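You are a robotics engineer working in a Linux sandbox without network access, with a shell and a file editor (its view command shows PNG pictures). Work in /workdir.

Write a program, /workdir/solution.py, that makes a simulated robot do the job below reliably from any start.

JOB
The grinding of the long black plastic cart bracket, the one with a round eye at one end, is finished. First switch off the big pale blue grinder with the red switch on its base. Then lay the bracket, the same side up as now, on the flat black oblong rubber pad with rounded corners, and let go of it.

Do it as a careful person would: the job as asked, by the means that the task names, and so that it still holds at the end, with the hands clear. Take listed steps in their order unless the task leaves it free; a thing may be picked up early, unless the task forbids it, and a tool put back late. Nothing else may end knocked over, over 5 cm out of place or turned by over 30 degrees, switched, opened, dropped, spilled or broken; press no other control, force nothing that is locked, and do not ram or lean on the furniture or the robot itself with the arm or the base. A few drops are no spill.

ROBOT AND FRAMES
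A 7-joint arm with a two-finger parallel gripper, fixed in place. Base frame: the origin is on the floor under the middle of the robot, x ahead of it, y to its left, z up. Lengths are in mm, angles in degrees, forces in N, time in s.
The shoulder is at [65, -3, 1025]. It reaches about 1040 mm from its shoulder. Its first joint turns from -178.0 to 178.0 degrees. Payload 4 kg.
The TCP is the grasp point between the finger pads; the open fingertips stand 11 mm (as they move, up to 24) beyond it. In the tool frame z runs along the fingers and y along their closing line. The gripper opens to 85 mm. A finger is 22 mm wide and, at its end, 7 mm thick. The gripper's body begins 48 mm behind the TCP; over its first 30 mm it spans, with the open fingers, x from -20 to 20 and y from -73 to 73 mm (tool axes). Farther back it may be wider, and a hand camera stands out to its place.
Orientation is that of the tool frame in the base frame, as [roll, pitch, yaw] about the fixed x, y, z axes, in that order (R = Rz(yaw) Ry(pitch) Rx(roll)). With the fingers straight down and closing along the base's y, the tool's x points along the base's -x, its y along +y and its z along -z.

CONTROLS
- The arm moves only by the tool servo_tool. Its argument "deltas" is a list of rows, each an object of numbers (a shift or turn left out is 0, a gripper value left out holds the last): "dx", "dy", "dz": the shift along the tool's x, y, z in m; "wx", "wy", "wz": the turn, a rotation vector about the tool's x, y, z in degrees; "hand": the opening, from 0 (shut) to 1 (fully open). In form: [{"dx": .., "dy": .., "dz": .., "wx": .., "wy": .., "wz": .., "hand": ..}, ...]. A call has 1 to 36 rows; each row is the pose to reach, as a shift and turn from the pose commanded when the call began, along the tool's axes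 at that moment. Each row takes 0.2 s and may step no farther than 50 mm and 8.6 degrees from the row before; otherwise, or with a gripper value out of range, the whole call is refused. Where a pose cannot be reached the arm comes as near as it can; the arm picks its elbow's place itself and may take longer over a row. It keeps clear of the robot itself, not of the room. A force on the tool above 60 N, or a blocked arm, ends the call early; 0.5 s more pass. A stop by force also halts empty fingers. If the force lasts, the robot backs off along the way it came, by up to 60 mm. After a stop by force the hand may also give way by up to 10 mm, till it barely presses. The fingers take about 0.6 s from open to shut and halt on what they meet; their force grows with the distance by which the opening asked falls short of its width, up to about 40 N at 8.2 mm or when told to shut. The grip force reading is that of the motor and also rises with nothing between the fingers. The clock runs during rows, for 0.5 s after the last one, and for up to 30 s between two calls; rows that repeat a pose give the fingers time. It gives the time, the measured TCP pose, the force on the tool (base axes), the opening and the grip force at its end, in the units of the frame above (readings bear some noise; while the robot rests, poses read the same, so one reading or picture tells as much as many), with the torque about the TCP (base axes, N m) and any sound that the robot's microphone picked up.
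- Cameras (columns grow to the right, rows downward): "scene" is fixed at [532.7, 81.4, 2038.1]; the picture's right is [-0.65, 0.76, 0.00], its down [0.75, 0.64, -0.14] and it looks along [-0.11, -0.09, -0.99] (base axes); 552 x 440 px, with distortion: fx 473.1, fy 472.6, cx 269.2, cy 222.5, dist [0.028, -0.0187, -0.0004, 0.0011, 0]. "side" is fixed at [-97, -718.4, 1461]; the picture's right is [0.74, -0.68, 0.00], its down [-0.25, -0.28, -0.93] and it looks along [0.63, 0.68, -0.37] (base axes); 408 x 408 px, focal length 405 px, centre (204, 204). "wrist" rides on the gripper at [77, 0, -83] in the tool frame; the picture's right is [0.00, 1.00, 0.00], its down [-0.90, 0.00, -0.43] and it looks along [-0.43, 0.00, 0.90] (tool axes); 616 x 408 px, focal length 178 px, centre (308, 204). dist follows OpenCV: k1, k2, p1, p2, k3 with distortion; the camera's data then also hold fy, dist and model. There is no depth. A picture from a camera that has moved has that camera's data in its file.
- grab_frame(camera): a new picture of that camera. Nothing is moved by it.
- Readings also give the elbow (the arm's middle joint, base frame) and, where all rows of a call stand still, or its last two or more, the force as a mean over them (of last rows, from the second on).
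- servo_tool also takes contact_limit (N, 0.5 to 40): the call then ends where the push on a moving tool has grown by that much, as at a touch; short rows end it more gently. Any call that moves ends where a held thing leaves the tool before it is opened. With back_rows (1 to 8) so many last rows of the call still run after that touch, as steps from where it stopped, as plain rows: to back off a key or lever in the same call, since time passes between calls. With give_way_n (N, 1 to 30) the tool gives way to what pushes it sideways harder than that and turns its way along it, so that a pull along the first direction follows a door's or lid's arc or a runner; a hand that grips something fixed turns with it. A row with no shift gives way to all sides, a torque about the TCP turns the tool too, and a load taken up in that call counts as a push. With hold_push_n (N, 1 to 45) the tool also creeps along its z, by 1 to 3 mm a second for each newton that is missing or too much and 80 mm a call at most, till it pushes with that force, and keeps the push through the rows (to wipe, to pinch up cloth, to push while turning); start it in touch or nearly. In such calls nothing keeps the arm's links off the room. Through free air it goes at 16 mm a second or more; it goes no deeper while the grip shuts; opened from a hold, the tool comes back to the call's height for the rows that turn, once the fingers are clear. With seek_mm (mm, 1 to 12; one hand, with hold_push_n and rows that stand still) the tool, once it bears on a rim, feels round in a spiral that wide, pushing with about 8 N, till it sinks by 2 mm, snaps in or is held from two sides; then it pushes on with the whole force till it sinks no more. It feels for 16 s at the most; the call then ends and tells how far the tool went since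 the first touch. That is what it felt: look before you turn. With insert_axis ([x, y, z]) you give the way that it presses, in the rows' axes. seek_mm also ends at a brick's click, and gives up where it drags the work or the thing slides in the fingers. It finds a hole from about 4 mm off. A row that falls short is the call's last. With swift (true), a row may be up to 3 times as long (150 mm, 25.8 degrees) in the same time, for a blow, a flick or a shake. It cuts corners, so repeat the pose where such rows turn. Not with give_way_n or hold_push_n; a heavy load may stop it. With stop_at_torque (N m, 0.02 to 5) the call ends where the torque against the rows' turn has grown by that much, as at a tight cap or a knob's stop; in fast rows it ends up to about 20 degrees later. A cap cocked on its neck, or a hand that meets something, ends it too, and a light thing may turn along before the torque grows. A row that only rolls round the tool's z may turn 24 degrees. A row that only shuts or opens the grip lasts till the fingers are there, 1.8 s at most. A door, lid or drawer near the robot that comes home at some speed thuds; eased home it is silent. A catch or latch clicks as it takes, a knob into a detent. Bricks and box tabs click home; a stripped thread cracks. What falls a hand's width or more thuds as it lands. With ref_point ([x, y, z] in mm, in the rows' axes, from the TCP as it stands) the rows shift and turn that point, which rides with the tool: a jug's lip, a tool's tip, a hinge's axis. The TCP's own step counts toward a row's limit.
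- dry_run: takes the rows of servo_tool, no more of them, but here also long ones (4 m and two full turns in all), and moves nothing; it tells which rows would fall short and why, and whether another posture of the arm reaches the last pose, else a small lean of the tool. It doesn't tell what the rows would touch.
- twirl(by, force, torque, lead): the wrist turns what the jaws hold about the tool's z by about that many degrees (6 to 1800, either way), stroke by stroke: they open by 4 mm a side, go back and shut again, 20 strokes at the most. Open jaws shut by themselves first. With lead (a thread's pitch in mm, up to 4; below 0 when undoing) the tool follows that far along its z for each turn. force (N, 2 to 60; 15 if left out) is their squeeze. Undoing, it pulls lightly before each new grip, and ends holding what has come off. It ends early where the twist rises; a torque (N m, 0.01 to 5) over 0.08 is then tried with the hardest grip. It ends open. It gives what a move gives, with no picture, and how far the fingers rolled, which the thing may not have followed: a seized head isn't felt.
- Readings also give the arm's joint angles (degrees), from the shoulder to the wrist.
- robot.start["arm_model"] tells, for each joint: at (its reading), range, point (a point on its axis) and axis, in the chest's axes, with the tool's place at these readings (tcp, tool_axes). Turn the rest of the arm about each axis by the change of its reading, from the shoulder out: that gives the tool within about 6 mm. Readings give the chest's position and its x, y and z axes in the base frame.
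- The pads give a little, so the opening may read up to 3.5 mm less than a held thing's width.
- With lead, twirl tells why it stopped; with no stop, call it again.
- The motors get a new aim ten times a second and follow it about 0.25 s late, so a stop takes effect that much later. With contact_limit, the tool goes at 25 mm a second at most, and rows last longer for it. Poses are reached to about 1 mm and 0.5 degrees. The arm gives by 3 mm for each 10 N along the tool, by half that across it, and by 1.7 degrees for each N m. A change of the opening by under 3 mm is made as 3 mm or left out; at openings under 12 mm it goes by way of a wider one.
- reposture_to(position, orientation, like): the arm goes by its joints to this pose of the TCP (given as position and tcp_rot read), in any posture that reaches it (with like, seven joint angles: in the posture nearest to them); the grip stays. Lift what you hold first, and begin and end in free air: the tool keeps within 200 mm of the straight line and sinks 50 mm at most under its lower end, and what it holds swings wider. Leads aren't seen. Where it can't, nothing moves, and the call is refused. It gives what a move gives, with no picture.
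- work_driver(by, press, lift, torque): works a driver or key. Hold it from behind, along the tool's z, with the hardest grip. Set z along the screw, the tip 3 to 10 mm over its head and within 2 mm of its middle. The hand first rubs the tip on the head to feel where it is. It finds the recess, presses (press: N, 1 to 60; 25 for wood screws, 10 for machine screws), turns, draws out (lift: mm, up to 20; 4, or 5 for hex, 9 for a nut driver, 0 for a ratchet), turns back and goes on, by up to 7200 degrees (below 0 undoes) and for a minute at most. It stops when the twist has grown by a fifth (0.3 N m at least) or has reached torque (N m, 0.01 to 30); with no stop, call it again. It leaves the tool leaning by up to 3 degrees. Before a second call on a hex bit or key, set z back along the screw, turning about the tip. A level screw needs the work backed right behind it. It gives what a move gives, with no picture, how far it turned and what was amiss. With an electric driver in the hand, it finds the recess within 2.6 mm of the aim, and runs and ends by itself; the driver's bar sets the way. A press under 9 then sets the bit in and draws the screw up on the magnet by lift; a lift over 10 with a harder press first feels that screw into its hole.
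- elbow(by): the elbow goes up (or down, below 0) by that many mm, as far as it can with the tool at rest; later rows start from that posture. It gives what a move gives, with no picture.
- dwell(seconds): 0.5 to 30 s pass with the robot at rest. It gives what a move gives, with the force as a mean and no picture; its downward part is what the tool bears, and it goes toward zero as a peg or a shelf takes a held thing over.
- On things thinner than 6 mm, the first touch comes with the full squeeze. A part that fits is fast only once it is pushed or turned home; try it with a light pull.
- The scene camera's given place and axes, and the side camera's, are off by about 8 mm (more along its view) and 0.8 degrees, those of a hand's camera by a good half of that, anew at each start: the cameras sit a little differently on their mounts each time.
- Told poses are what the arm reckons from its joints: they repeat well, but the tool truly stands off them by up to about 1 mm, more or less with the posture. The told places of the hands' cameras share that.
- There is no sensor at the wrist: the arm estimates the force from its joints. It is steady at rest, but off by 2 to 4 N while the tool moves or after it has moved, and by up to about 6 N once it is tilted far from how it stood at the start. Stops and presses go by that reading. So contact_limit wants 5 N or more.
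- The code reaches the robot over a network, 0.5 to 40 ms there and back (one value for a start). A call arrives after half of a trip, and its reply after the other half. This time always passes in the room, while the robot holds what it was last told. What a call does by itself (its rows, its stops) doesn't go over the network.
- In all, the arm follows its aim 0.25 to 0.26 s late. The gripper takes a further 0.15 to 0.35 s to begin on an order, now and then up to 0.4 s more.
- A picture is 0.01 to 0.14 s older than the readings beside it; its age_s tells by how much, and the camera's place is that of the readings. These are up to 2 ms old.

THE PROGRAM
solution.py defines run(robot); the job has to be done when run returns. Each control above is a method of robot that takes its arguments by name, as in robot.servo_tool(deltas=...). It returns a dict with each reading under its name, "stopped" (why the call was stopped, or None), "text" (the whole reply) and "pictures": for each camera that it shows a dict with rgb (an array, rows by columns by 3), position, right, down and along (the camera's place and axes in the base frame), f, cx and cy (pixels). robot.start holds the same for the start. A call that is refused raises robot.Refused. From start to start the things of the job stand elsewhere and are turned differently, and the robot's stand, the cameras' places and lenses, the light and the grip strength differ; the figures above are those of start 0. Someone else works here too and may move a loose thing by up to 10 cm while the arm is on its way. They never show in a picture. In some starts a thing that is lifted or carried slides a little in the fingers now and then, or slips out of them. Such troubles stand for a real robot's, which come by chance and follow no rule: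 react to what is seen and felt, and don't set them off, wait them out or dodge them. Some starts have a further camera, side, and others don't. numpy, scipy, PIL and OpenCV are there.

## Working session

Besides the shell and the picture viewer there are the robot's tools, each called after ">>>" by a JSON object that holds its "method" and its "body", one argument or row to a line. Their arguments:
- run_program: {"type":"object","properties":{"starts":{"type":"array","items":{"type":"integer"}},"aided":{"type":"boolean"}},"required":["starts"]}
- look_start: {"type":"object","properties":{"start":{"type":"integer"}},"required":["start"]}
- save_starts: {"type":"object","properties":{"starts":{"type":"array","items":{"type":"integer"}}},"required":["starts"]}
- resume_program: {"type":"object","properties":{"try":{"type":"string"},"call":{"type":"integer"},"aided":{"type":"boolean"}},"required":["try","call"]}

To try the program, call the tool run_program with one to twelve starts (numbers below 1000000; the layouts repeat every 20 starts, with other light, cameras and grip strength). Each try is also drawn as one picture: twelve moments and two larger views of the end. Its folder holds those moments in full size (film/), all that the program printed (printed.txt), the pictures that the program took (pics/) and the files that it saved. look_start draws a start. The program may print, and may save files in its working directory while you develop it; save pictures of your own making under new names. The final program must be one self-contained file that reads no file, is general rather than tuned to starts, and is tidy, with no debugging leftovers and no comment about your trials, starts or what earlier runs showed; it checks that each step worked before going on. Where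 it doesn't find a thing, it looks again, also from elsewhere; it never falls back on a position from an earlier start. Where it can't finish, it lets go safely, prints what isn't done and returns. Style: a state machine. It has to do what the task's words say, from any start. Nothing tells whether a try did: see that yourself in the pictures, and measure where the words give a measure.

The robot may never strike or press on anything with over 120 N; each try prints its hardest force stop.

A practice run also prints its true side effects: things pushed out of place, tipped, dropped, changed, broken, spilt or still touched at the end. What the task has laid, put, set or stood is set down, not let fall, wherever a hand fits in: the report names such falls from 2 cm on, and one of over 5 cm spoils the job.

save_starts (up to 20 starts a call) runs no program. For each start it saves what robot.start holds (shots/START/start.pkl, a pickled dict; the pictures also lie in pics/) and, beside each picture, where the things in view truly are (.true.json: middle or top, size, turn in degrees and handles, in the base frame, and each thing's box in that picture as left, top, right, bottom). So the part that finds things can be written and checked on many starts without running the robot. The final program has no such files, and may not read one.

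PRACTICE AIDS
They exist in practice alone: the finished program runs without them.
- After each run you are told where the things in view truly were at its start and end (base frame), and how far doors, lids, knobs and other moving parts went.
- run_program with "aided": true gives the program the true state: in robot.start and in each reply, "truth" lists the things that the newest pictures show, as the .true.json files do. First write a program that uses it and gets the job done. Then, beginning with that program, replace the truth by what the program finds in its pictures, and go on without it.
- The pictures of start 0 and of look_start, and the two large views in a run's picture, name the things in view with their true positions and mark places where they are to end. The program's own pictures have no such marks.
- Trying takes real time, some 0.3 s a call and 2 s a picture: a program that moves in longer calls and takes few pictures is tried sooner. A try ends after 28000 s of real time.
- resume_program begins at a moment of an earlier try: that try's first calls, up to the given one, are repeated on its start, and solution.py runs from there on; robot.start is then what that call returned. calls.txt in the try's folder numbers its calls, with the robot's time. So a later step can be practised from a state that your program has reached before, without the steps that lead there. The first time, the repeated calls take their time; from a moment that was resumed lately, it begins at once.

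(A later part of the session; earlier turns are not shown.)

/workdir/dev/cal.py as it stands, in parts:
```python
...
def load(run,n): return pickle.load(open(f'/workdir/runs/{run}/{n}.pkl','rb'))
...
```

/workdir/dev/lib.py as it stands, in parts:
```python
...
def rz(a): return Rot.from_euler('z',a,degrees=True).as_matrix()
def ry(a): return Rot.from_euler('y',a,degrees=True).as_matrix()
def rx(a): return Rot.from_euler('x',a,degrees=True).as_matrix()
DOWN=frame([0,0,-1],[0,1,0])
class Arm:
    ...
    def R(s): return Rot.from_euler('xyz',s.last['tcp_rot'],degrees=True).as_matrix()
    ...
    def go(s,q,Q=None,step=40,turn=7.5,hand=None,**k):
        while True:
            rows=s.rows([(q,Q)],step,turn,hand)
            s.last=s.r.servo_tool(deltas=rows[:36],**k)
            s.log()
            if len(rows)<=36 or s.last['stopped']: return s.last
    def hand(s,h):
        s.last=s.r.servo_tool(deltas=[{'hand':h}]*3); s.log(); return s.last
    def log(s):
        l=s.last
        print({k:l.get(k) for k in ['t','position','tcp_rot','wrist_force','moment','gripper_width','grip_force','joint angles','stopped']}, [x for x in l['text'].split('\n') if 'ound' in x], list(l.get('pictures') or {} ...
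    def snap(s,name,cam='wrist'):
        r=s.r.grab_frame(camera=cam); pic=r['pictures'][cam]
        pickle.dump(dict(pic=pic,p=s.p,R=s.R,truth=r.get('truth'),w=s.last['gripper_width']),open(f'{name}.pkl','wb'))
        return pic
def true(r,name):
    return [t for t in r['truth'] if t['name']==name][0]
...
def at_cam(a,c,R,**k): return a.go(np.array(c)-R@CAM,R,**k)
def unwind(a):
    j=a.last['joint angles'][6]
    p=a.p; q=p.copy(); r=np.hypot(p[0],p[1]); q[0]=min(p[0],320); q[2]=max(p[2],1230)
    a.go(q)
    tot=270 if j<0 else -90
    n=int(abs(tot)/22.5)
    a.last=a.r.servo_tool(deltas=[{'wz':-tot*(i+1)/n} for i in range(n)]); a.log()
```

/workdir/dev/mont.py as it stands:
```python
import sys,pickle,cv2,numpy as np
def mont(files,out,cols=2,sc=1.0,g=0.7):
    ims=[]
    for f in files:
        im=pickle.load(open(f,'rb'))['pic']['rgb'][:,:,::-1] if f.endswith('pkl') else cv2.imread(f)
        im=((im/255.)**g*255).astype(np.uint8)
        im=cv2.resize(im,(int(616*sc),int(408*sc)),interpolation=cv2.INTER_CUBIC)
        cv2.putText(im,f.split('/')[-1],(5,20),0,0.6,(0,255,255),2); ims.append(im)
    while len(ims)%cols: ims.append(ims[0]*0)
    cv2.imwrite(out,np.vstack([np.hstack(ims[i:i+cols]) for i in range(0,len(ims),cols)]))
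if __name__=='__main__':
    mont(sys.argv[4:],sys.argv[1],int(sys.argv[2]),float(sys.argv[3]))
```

View /workdir/pics/a.png

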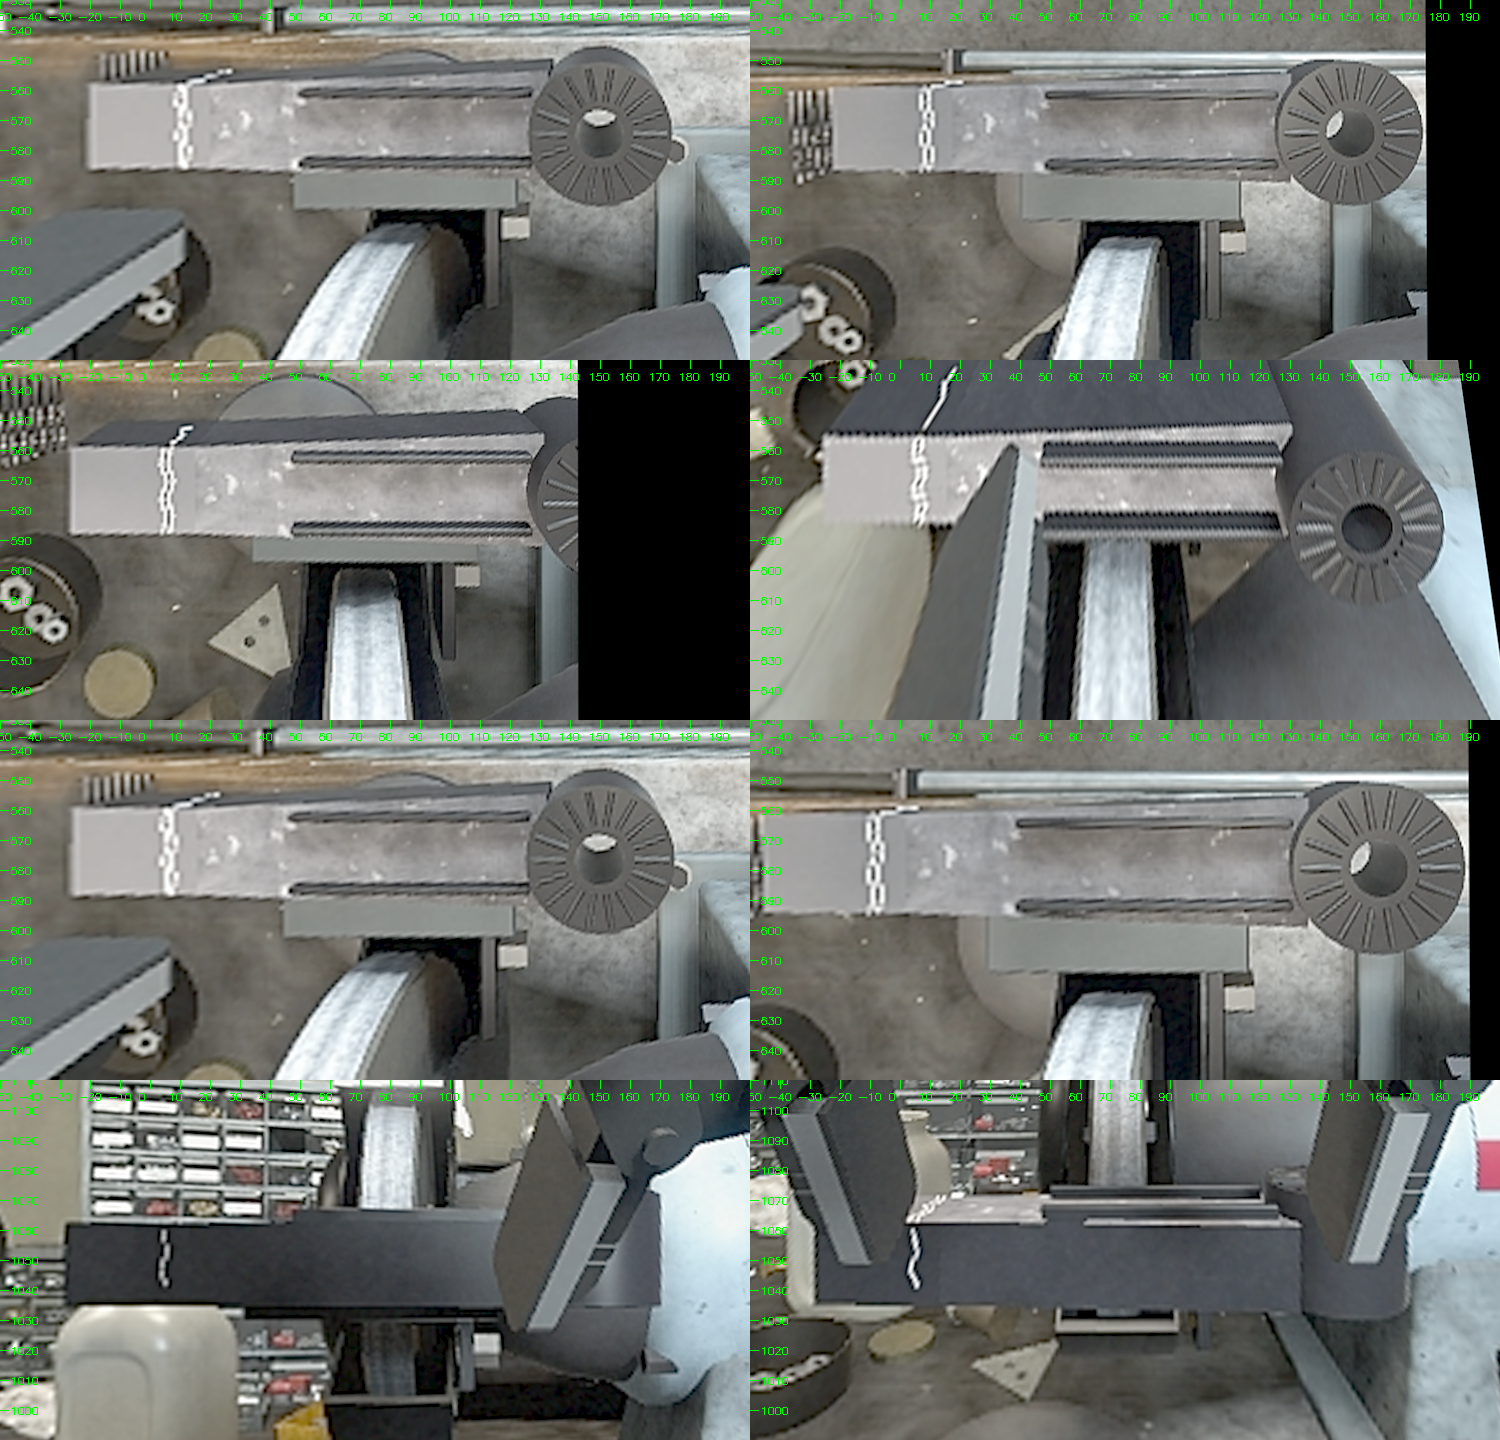

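```bash
cd /workdir; python3 - <<'E'
s=open('dev/lib.py').read()
s=s.replace("""        print({k:l.get(k) for k in ['t','position','tcp_rot','wrist_force','moment','gripper_width','grip_force','joint angles','stopped']}, [x for x in l['text'].split('\\n') if 'ound' in x], list(l.get('pictures') or {}))""",
"""        open('log.txt','a').write(' '.join(str(l.get(k)) for k in ['t','position','tcp_rot','wrist_force','moment','gripper_width','grip_force','joint angles','stopped'])+str([x for x in l['text'].split('\\n') if x.split(':')[0] not in ('t','position','tcp_rot','wrist_force','moment','gripper_width','grip_force','joint angles','elbow','chest position','chest axes') and not x.startswith('joints allow')])+'\\n')
    def note(s,*x): open('log.txt','a').write('# '+' '.join(map(str,x))+'\\n')
    def roll(s,tot):
        n=int(np.ceil(abs(tot)/22.5))
        s.last=s.r.servo_tool(deltas=[{'wz':-tot*(i+1)/n} for i in range(n)]); s.log()""")
open('dev/lib.py','w').write(s)
E
cat > dev/ex3.py <<'E'
def run(robot):
    a=Arm(robot)
    sw=np.array(true(robot.start,'big grinder switch')['centre']); br=np.array(true(robot.start,'cracked cart bracket')['centre']); pad=np.array(true(robot.start,'rubber pad')['centre'])
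    unwind(a)
    G=rz(-90)@DOWN
    a.go([320,200,1230],G)
    at_cam(a,[220,200,1200],ry(-38)@DOWN); a.snap('s0')
    at_cam(a,[220,300,1200],ry(-38)@DOWN); a.snap('s1')
    c=sw+[-230,0,130]; R=ry(-38)@DOWN; al=R@np.array([-.43,0,.903])
    at_cam(a,c,R); a.snap('c0')
    at_cam(a,c+[0,50,0],R); a.snap('c1')
    at_cam(a,c,Rot.from_rotvec(al*np.radians(60)).as_matrix()@R); a.snap('c3')
    at_cam(a,c,rz(-35)@R); a.snap('c5')
    at_cam(a,sw+[-170,-30,80],R); a.snap('w0')
    at_cam(a,sw+[-170,70,80],R); a.snap('w1')
    P=ry(-25)@DOWN; tip=lambda t: t-24.5*P[:,2]
    a.go(tip(sw+[-60,0,40]),P,hand=0)
    a.go(tip(sw+[-14,0,22]),P); a.note('press')
    for z in [12,9,6,3,0,-3,-6,-9,-12,-15]:
        a.go(tip(sw+[-14,0,z]),P,contact_limit=15)
        if a.last['stopped']: break
    a.go(tip(sw+[-20,0,25]),P); a.go(tip(sw+[-60,0,40]),P)
    at_cam(a,sw+[-170,-30,80],R,hand=1); d=a.snap('x0')
    at_cam(a,sw+[-170,70,80],R); a.snap('x1')
    a.go(sw+[-230,0,220],rz(-45)@DOWN)
    a.roll(-225)
    H=rx(-30)@rz(90)@DOWN
    at_cam(a,br+[-70,0,190],H); a.snap('b0')
    at_cam(a,br+[-20,30,190],H); a.snap('b1')
    at_cam(a,br+[-40,-40,200],H); a.snap('b2')
    g=br+[0,24,9]
    a.go(g-70*H[:,2],H,hand=55/85); a.snap('b3'); a.snap('side0','side')
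    a.note('grasp')
    a.go(g,H,contact_limit=8)
    a.hand(0); a.snap('g0'); a.snap('side1','side')
    a.go(g+[0,0,15],H); a.snap('g1')
    a.go(g+[-30,0,15],H)
    a.go(g+[-30,-200,15],H); a.snap('g2')
    a.go(g+[-10,-330,-20],H); a.snap('g3')
    r=robot.grab_frame(camera='scene')
    try: pad=np.array(true(r,'rubber pad')['centre'])
    except: pass
    q=pad+[0,24,8+28]
    a.go(q+[0,30,70],H); a.snap('g4')
    a.go(q+[0,0,15],H); a.snap('g5')
    a.note('down')
    a.go(q+[0,0,-8],H,contact_limit=6)
    a.hand(60/85)
    a.go(q-90*H[:,2],H); a.hand(1); a.snap('e0')
    a.go(q+[-50,60,130],H); a.snap('e1')
E
cat dev/lib.py dev/ex3.py > solution.py
```

```text
(no output)
```

>>> {"method": "run_program", "body": {
  "starts": [1],
  "aided": true
}}

```text
start 1: the program ran to its end; ended at 70 s after 71 calls; force stops 0; side effects: none; picture: runs/004_start1/film.png
truly, at the start (base frame, mm): big grinder switch middle [523.0, 275.0, 952.0], turned to 25.0 degrees (shut -25.0, open 25.0); cracked cart bracket middle [475.0, 71.0, 1053.0], turned -90.0 degrees; rubber pad middle [539.0, -322.0, 908.0], turned 110.0 degrees; big grinder right eye shield middle [611.0, 70.0, 1199.0], turned to 160.0 degrees (shut -48.0, open 160.0); coarse grinding wheel middle [620.0, 70.0, 1062.0], turned to 128839.4 degrees (shut 0.0, open 360.0); big grinder left eye shield middle [513.0, 520.0, 1145.0], turned to -48.0 degrees (shut -48.0, open 160.0); backing pad middle [535.0, 28.0, 912.0], turned -90.0 degrees
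truly, at the end (base frame, mm): big grinder switch middle [523.0, 275.0, 942.0], turned to -25.0 degrees (shut -25.0, open 25.0); cracked cart bracket middle [538.0, -322.0, 935.0], turned -90.0 degrees; rubber pad middle [539.0, -322.0, 908.0], turned 110.0 degrees; drill bit middle [506.0, -170.0, 902.0], turned 6.0 degrees; drill bit middle [504.0, -164.0, 902.0], turned 6.0 degrees; drill bit middle [503.0, -157.0, 902.0], turned 6.0 degrees; drill bit middle [502.0, -150.0, 902.0], turned 6.0 degrees; drill bit middle [501.0, -144.0, 902.0], turned 6.0 degrees; drill bit middle [500.0, -137.0, 902.0], turned 6.0 degrees; drill bit middle [498.0, -131.0, 902.0], turned 6.0 degrees; hex nut middle [611.0, -152.0, 909.0], turned 17.0 degrees; shallow tin middle [620.0, -144.0, 915.0], turned -90.0 degrees; washer middle [632.0, -142.0, 905.0], turned -149.0 degrees; hex nut middle [636.0, -129.0, 909.0], turned -165.0 degrees; steel shim middle [685.0, -270.0, 901.0], turned -66.0 degrees; tin can middle [699.0, -374.0, 967.0], turned -90.0 degrees
truly, parts that move: big grinder switch turns from -25 (shut) to 25 (open) degrees: 25 at the start, -25 to 25 on the way, -25 at the end; big grinder right eye shield turns from -48 (shut) to 160 (open) degrees: 160 at the start, 160 to 160 on the way, 160 at the end; coarse grinding wheel turns from 0 (shut) to 360 (open) degrees: 128839 at the start, 128839 to 1.08398e+06 on the way, 1.08398e+06 at the end; big grinder left eye shield turns from -48 (shut) to 160 (open) degrees: -48 at the start, -48 to -48 on the way, -48 at the end; fine grinding wheel turns from 0 (shut) to 360 (open) degrees: 284331 at the start, 284331 to 953389 on the way, 953389 at the end; small grinder right eye shield turns from -48 (shut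) to 160 (open) degrees: 160 at the start, 160 to 160 on the way, 160 at the end; small grinding wheel turns from 0 (shut) to 360 (open) degrees: 0 at the start, 0 to 0 on the way, 0 at the end
```

```bash
cd /workdir; sed -n '/# press/,$p' runs/004_start1/log.txt | cut -c1-230;  python3 dev/mont.py pics/a.png 3 0.9 runs/004_start1/{x0,x1,b0,b1,b2,b3,g0,g3,g4,g5,e0,e1}.pkl; python3 - <<'E'
import pickle,cv2,numpy as np
ims=[]
for n in ['side0','side1']:
    im=pickle.load(open(f'/workdir/runs/004_start1/{n}.pkl','rb'))['pic']['rgb'][:,:,::-1]
    ims.append(cv2.resize(((im[20:300,60:340]/255.)**0.6*255).astype(np.uint8),None,fx=2.6,fy=2.6,interpolation=cv2.INTER_CUBIC))
cv2.imwrite('/workdir/pics/b.png',np.hstack(ims))
E
```

```text
# press
25.1 [498.5, 275.2, 986.5] [-180.0, 25.1, 179.8] [-1.6, 0.4, -1.0] [0.07, -0.34, 0.27] 0.0 26.6 [21.4, 21.9, -27.8, 99.5, 38.3, 48.9, 111.2] None[]
26.0 [498.5, 274.5, 982.7] [-179.9, 24.7, -179.6] [-1.6, 0.4, -0.7] [0.07, -0.27, 0.19] 0.0 26.5 [21.0, 22.3, -28.0, 99.7, 38.1, 48.6, 111.9] None[]
26.7 [497.9, 275.5, 980.7] [179.9, 25.2, 179.8] [-1.7, 0.3, -1.6] [0.03, -0.5, 0.23] 0.0 26.5 [21.7, 22.2, -27.5, 100.2, 38.9, 48.0, 110.3] None[]
27.5 [498.7, 275.3, 979.5] [179.8, 25.3, 179.8] [-3.4, 0.8, 1.6] [-0.03, -0.39, 0.2] 0.0 23.0 [21.7, 22.3, -27.4, 100.4, 39.1, 47.6, 110.2] None[]
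28.4 [499.4, 274.0, 971.7] [-179.6, 24.7, -179.8] [-1.2, 0.3, -1.1] [0.1, -0.29, 0.2] 0.0 26.6 [21.7, 23.2, -27.2, 100.5, 39.4, 47.5, 110.2] None['heard: click']
29.3 [498.9, 275.4, 971.1] [-179.9, 25.2, 180.0] [-0.2, 0.0, -0.9] [0.17, -0.17, 0.28] 0.0 26.3 [22.2, 23.0, -26.9, 101.1, 40.1, 46.8, 109.1] None[]
30.0 [497.7, 275.7, 968.0] [179.9, 24.8, -180.0] [-0.5, -0.1, -1.1] [0.23, -0.14, 0.34] 0.0 26.6 [21.9, 23.2, -27.1, 101.3, 39.8, 46.4, 109.3] None[]
30.8 [499.0, 274.2, 965.5] [179.9, 24.8, -180.0] [-0.9, -0.1, -0.8] [0.18, -0.11, 0.36] 0.0 26.7 [21.8, 23.4, -26.9, 101.5, 40.1, 46.0, 109.2] None[]
31.6 [498.4, 275.1, 962.4] [-179.7, 25.3, -179.9] [-0.6, 0.5, -1.0] [0.13, -0.13, 0.36] 0.0 26.2 [22.8, 23.6, -26.3, 102.0, 41.2, 45.7, 107.7] None[]
32.3 [498.6, 275.8, 961.4] [179.6, 25.2, 179.9] [-1.9, 0.0, 2.3] [0.11, -0.25, 0.39] 0.0 23.0 [22.3, 23.6, -26.5, 102.3, 41.0, 44.8, 107.9] None[]
33.1 [493.6, 274.5, 997.0] [-179.6, 24.8, -179.8] [0.0, -0.2, -2.0] [0.01, -0.2, 0.39] 0.0 26.6 [20.9, 21.0, -28.8, 98.6, 36.9, 50.9, 112.8] None[]
34.0 [452.3, 274.7, 1014.4] [179.7, 25.1, 179.9] [-0.3, 0.7, -2.7] [0.12, -0.29, 0.21] 0.0 26.9 [22.0, 15.8, -30.5, 102.4, 34.9, 52.1, 110.5] None[]
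34.9 [465.0, 245.9, 1013.4] [-179.8, 37.8, 180.0] [-2.7, 1.7, -2.1] [0.01, -0.49, 0.14] 85.5 0.2 [27.1, 11.4, -25.3, 114.8, 54.4, 42.6, 91.4] None[]
36.3 [465.6, 344.4, 1012.2] [-179.8, 37.8, -179.9] [-1.4, 0.5, -2.2] [0.07, -0.41, 0.22] 85.2 0.1 [39.8, 21.5, -24.3, 101.6, 55.6, 53.1, 85.7] None[]
38.6 [292.8, 274.1, 1172.2] [179.3, 0.0, 135.0] [-1.3, 0.3, -1.6] [0.08, -0.22, 0.04] 85.2 0.1 [27.6, 7.3, -26.0, 76.3, 3.3, 96.4, 82.0] None[]
43.0 [292.5, 274.4, 1172.5] [-179.7, 0.4, -90.4] [-0.7, -0.2, -1.2] [0.0, -0.25, -0.1] 85.2 0.0 [102.7, 8.9, 65.1, 78.2, -8.3, 97.5, -129.4] None[]
44.7 [406.9, 94.7, 1132.1] [179.6, -30.2, -89.5] [0.1, 0.4, -2.2] [-0.18, 0.0, -0.04] 85.2 0.1 [78.7, 23.8, 66.6, 81.1, 7.7, 96.1, -101.9] None[]
45.7 [454.4, 127.5, 1130.9] [-179.9, -29.9, -90.0] [0.0, 0.7, -1.5] [-0.36, 0.05, 0.16] 85.2 0.1 [69.2, 31.8, 62.9, 69.5, 1.6, 99.7, -98.7] None[]
46.7 [434.5, 54.7, 1142.6] [-179.8, -29.7, -90.0] [0.4, 0.1, -0.8] [0.05, 0.19, -0.06] 85.2 0.1 [71.4, 23.2, 65.9, 79.2, 8.5, 94.4, -96.3] None[]
47.9 [476.2, 130.3, 1121.4] [179.9, -30.4, -90.0] [1.3, -0.7, -0.3] [-0.03, 0.05, 0.17] 55.2 0.0 [65.1, 34.7, 61.0, 66.3, 0.2, 99.9, -97.9] None[]
# grasp
51.3 [474.5, 95.2, 1062.2] [179.9, -30.3, -89.9] [1.1, -0.1, -1.4] [-0.1, 0.21, -0.04] 55.2 0.0 [66.4, 34.3, 62.2, 80.0, 0.1, 86.9, -97.7] None[]
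53.0 [474.6, 95.4, 1062.4] [-179.7, -30.2, -90.1] [0.7, -0.1, -0.9] [-0.08, 0.12, -0.07] 36.0 33.0 [66.7, 34.1, 62.3, 80.3, 0.2, 86.5, -98.0] None['mean force: [0.79, -0.04, -0.98]']
54.6 [475.3, 94.7, 1075.6] [-179.9, -29.7, -90.0] [1.1, -0.1, -3.2] [-0.16, -0.03, -0.12] 36.0 33.0 [66.1, 33.3, 62.3, 78.4, 0.4, 88.6, -97.2] None[]
55.4 [444.4, 95.0, 1077.7] [179.8, -30.2, -89.9] [1.0, 1.3, -3.3] [-0.19, -0.1, 0.06] 36.0 32.8 [71.5, 30.2, 63.8, 83.2, 2.8, 88.1, -100.0] None[]
57.9 [445.3, -104.1, 1077.7] [-180.0, -29.9, -90.0] [-0.9, -0.2, -3.3] [0.16, -0.03, 0.31] 36.0 33.1 [57.6, 19.9, 68.8, 96.2, 11.6, 71.7, -84.0] None[]
59.3 [464.4, -235.4, 1040.8] [179.9, -29.8, -90.1] [0.2, 0.4, -3.6] [-0.24, 0.06, 0.01] 36.0 32.9 [31.9, 24.7, 62.8, 96.7, 5.7, 57.9, -66.6] None[]
61.3 [538.4, -268.9, 1015.2] [-180.0, -29.9, -90.1] [-0.5, 0.0, -3.7] [-0.2, -0.13, 0.14] 36.0 32.2 [18.6, 35.5, 55.3, 84.1, -2.6, 58.9, -61.8] None[]
62.4 [539.2, -297.3, 959.0] [179.9, -30.3, -89.6] [0.2, 0.9, -3.2] [-0.25, 0.03, 0.06] 36.0 32.8 [14.0, 39.8, 52.4, 88.3, -5.0, 49.7, -60.1] None[]
# down
64.1 [538.3, -297.7, 944.5] [179.9, -30.2, -90.1] [-1.0, 1.8, 0.4] [-0.04, -0.11, 0.01] 36.0 32.7 [13.6, 40.9, 51.9, 89.3, -5.6, 48.1, -60.6] stopped in row 1: the force on the tool changed by as much as was asked; the commanded p
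65.4 [539.4, -297.6, 944.5] [179.9, -30.2, -90.1] [-0.7, 0.3, -0.6] [-0.07, -0.16, 0.02] 60.5 0.1 [13.6, 41.0, 51.9, 89.1, -5.6, 48.2, -60.7] None['mean force: [-0.67, 0.61, -0.44]']
67.3 [538.7, -254.3, 1020.8] [-179.8, -29.8, -90.0] [-0.6, 0.8, -3.1] [-0.21, -0.27, 0.15] 60.0 0.0 [20.7, 34.7, 55.6, 84.4, -1.7, 59.9, -63.4] None[]
68.8 [538.7, -254.2, 1020.9] [-179.8, -29.9, -90.0] [-0.6, 0.7, -3.2] [-0.2, -0.26, 0.13] 85.2 0.1 [20.7, 34.7, 55.6, 84.4, -1.7, 59.9, -63.4] None['mean force: [-0.66, 0.7, -3.11]']
69.8 [489.2, -237.7, 1073.9] [-179.5, -29.8, -89.9] [-0.6, -0.1, -2.0] [0.02, -0.24, 0.25] 85.2 0.1 [28.7, 25.3, 60.5, 88.4, 4.9, 64.1, -65.0] None[]
```

View /workdir/pics/a.png

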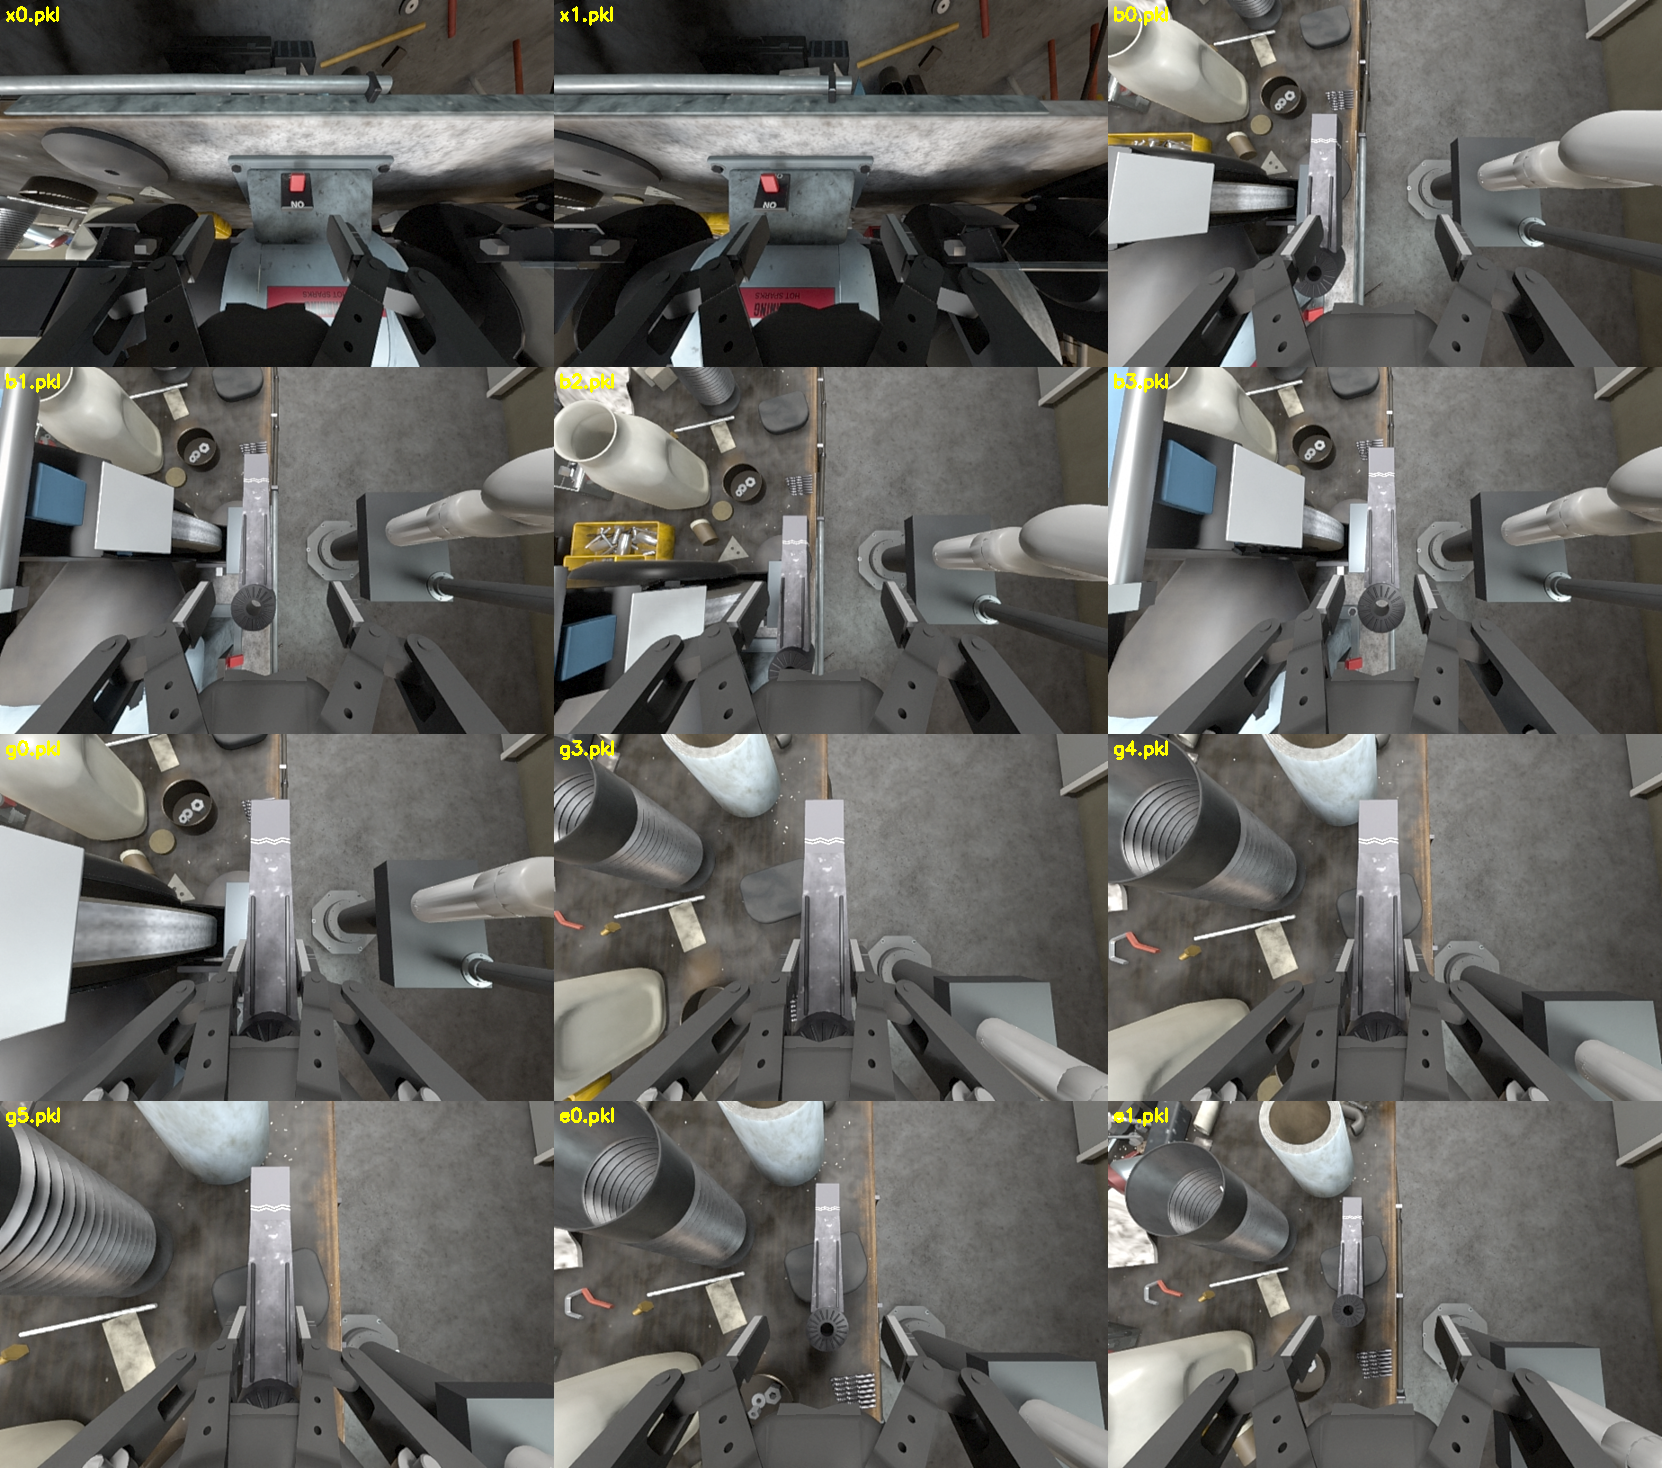

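View /workdir/pics/b.png

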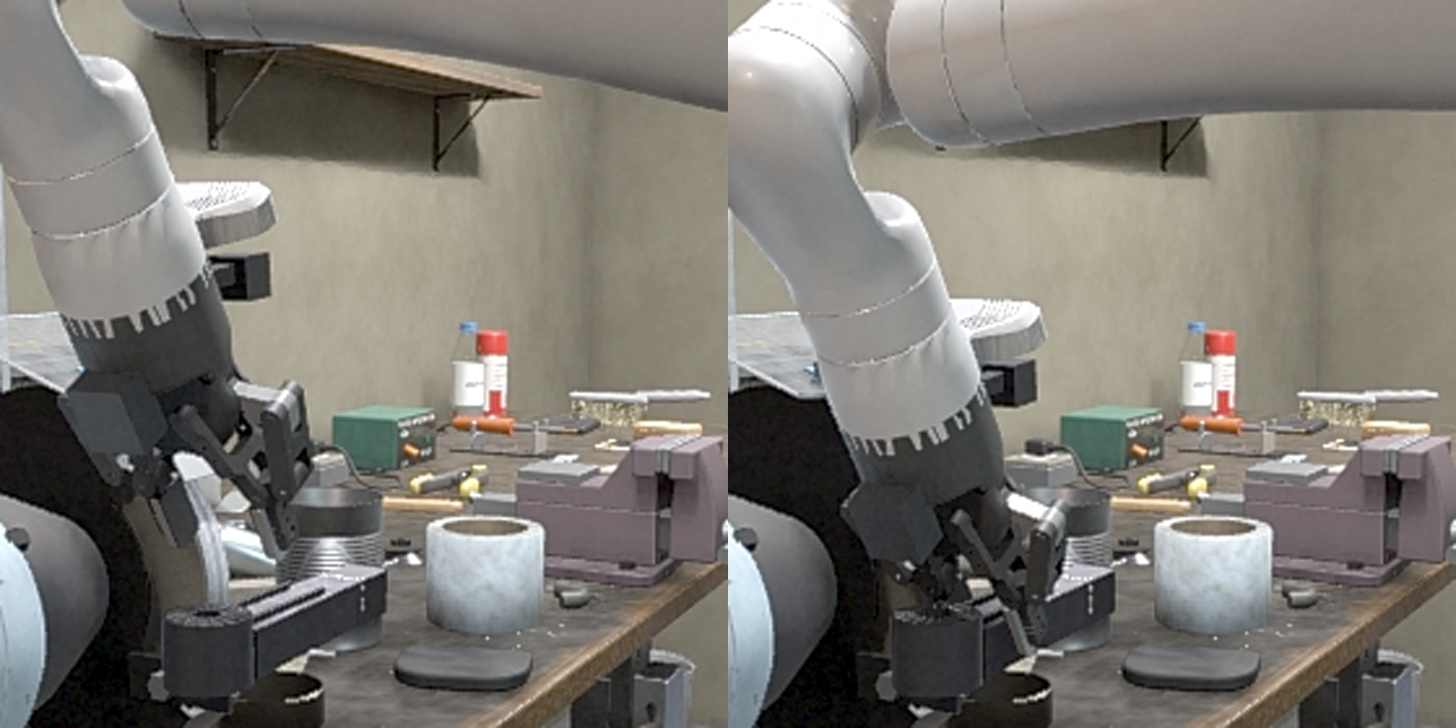

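```bash
cd /workdir; cat > dev/ex4.py <<'E'
def run(robot):
    a=Arm(robot)
    T={}
    def upd(r):
        for t in r.get('truth') or []: T[t['name']]=t
    def snap(n,cam='wrist'):
        a.snap(n,cam); d=pickle.load(open(n+'.pkl','rb')); upd(d)
        a.note(n,[(t['name'][:8],t['centre'],t.get('yaw'),t.get('tilt')) for t in d['truth'] if t['name'] in ('cracked cart bracket','rubber pad')])
    upd(robot.start); C=lambda n: np.array(T[n]['centre'])
    sw=C('big grinder switch')
    unwind(a)
    G=rz(-90)@DOWN
    a.go([320,200,1230],G)
    at_cam(a,[220,200,1200],ry(-38)@DOWN); snap('s0')
    at_cam(a,[220,300,1200],ry(-38)@DOWN); snap('s1')
    c=sw+[-230,0,130]; R=ry(-38)@DOWN; al=R@np.array([-.43,0,.903])
    at_cam(a,c,R); snap('c0')
    at_cam(a,c+[0,50,0],R); snap('c1')
    at_cam(a,c,Rot.from_rotvec(al*np.radians(60)).as_matrix()@R); snap('c3')
    at_cam(a,c,rz(-35)@R); snap('c5')
    at_cam(a,sw+[-170,-30,80],R); snap('w0')
    at_cam(a,sw+[-170,70,80],R); snap('w1')
    P=ry(-25)@DOWN; tip=lambda t: t-24.5*P[:,2]
    a.go(tip(sw+[-60,0,40]),P,hand=0)
    a.go(tip(sw+[-14,0,22]),P); a.note('press')
    a.go(tip(sw+[-14,0,-9]),P,contact_limit=15)
    a.go(tip(sw+[-20,0,25]),P); a.go(tip(sw+[-60,0,40]),P)
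    at_cam(a,sw+[-170,-30,80],R,hand=1); snap('x0')
    at_cam(a,sw+[-170,70,80],R); snap('x1')
    a.go(sw+[-230,0,220],rz(-45)@DOWN)
    a.roll(-225)
    H=rx(-30)@rz(90)@DOWN; br=sw+[-48,-204,101]
    at_cam(a,br+[-100,60,190],H); snap('b0')
    at_cam(a,br+[-30,70,190],H); snap('b1')
    at_cam(a,br+[-40,10,200],H); snap('b2')
    at_cam(a,sw+[-60,-420,280],H); snap('p0')
    at_cam(a,sw+[30,-490,270],H); snap('p1')
    at_cam(a,sw+[-60,-580,270],H); snap('p2')
    at_cam(a,sw+[20,-600,260],H); snap('p3')
    at_cam(a,sw+[-90,-420,280],H)
    at_cam(a,br+[-40,40,200],H); snap('b3')
    br=C('cracked cart bracket')
    g=br+[0,24,9]
    a.go(g-60*H[:,2],H,hand=55/85); snap('b4')
    a.note('grasp')
    a.go(g,H,contact_limit=8)
    a.hand(0); snap('g0')
    a.go(g+[0,0,12],H); snap('g1')
    H2=ry(-20)@H
    a.go(g+[-5,0,15],H2)
    a.go(g+[-5,-190,15],H2); snap('g2')
    a.go(sw+[10,-420,60],H); snap('g3')
    pad=C('rubber pad')
    a.go(pad+[-30,110,110],H); snap('g4')
    pad=C('rubber pad')
    a.go(pad+[20,100,100],H); snap('g5')
    pad=C('rubber pad'); d=pad-sw
    Y=rz(-20 if d[1]<-605 and d[0]>0 else 0); H=Y@H
    q=pad+Y@[0,24,8+28]
    a.go(q+[0,0,15],H); snap('g6')
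    a.note('down')
    a.go(q+[0,0,-8],H,contact_limit=6)
    a.hand(60/85)
    a.go(q-90*H[:,2],H); a.hand(1); snap('e0')
    at_cam(a,pad+[-60,80,260],H); snap('e1')
    at_cam(a,pad+[0,90,250],H); snap('e2')
E
cat dev/lib.py dev/ex4.py > solution.py
```

```text
(no output)
```

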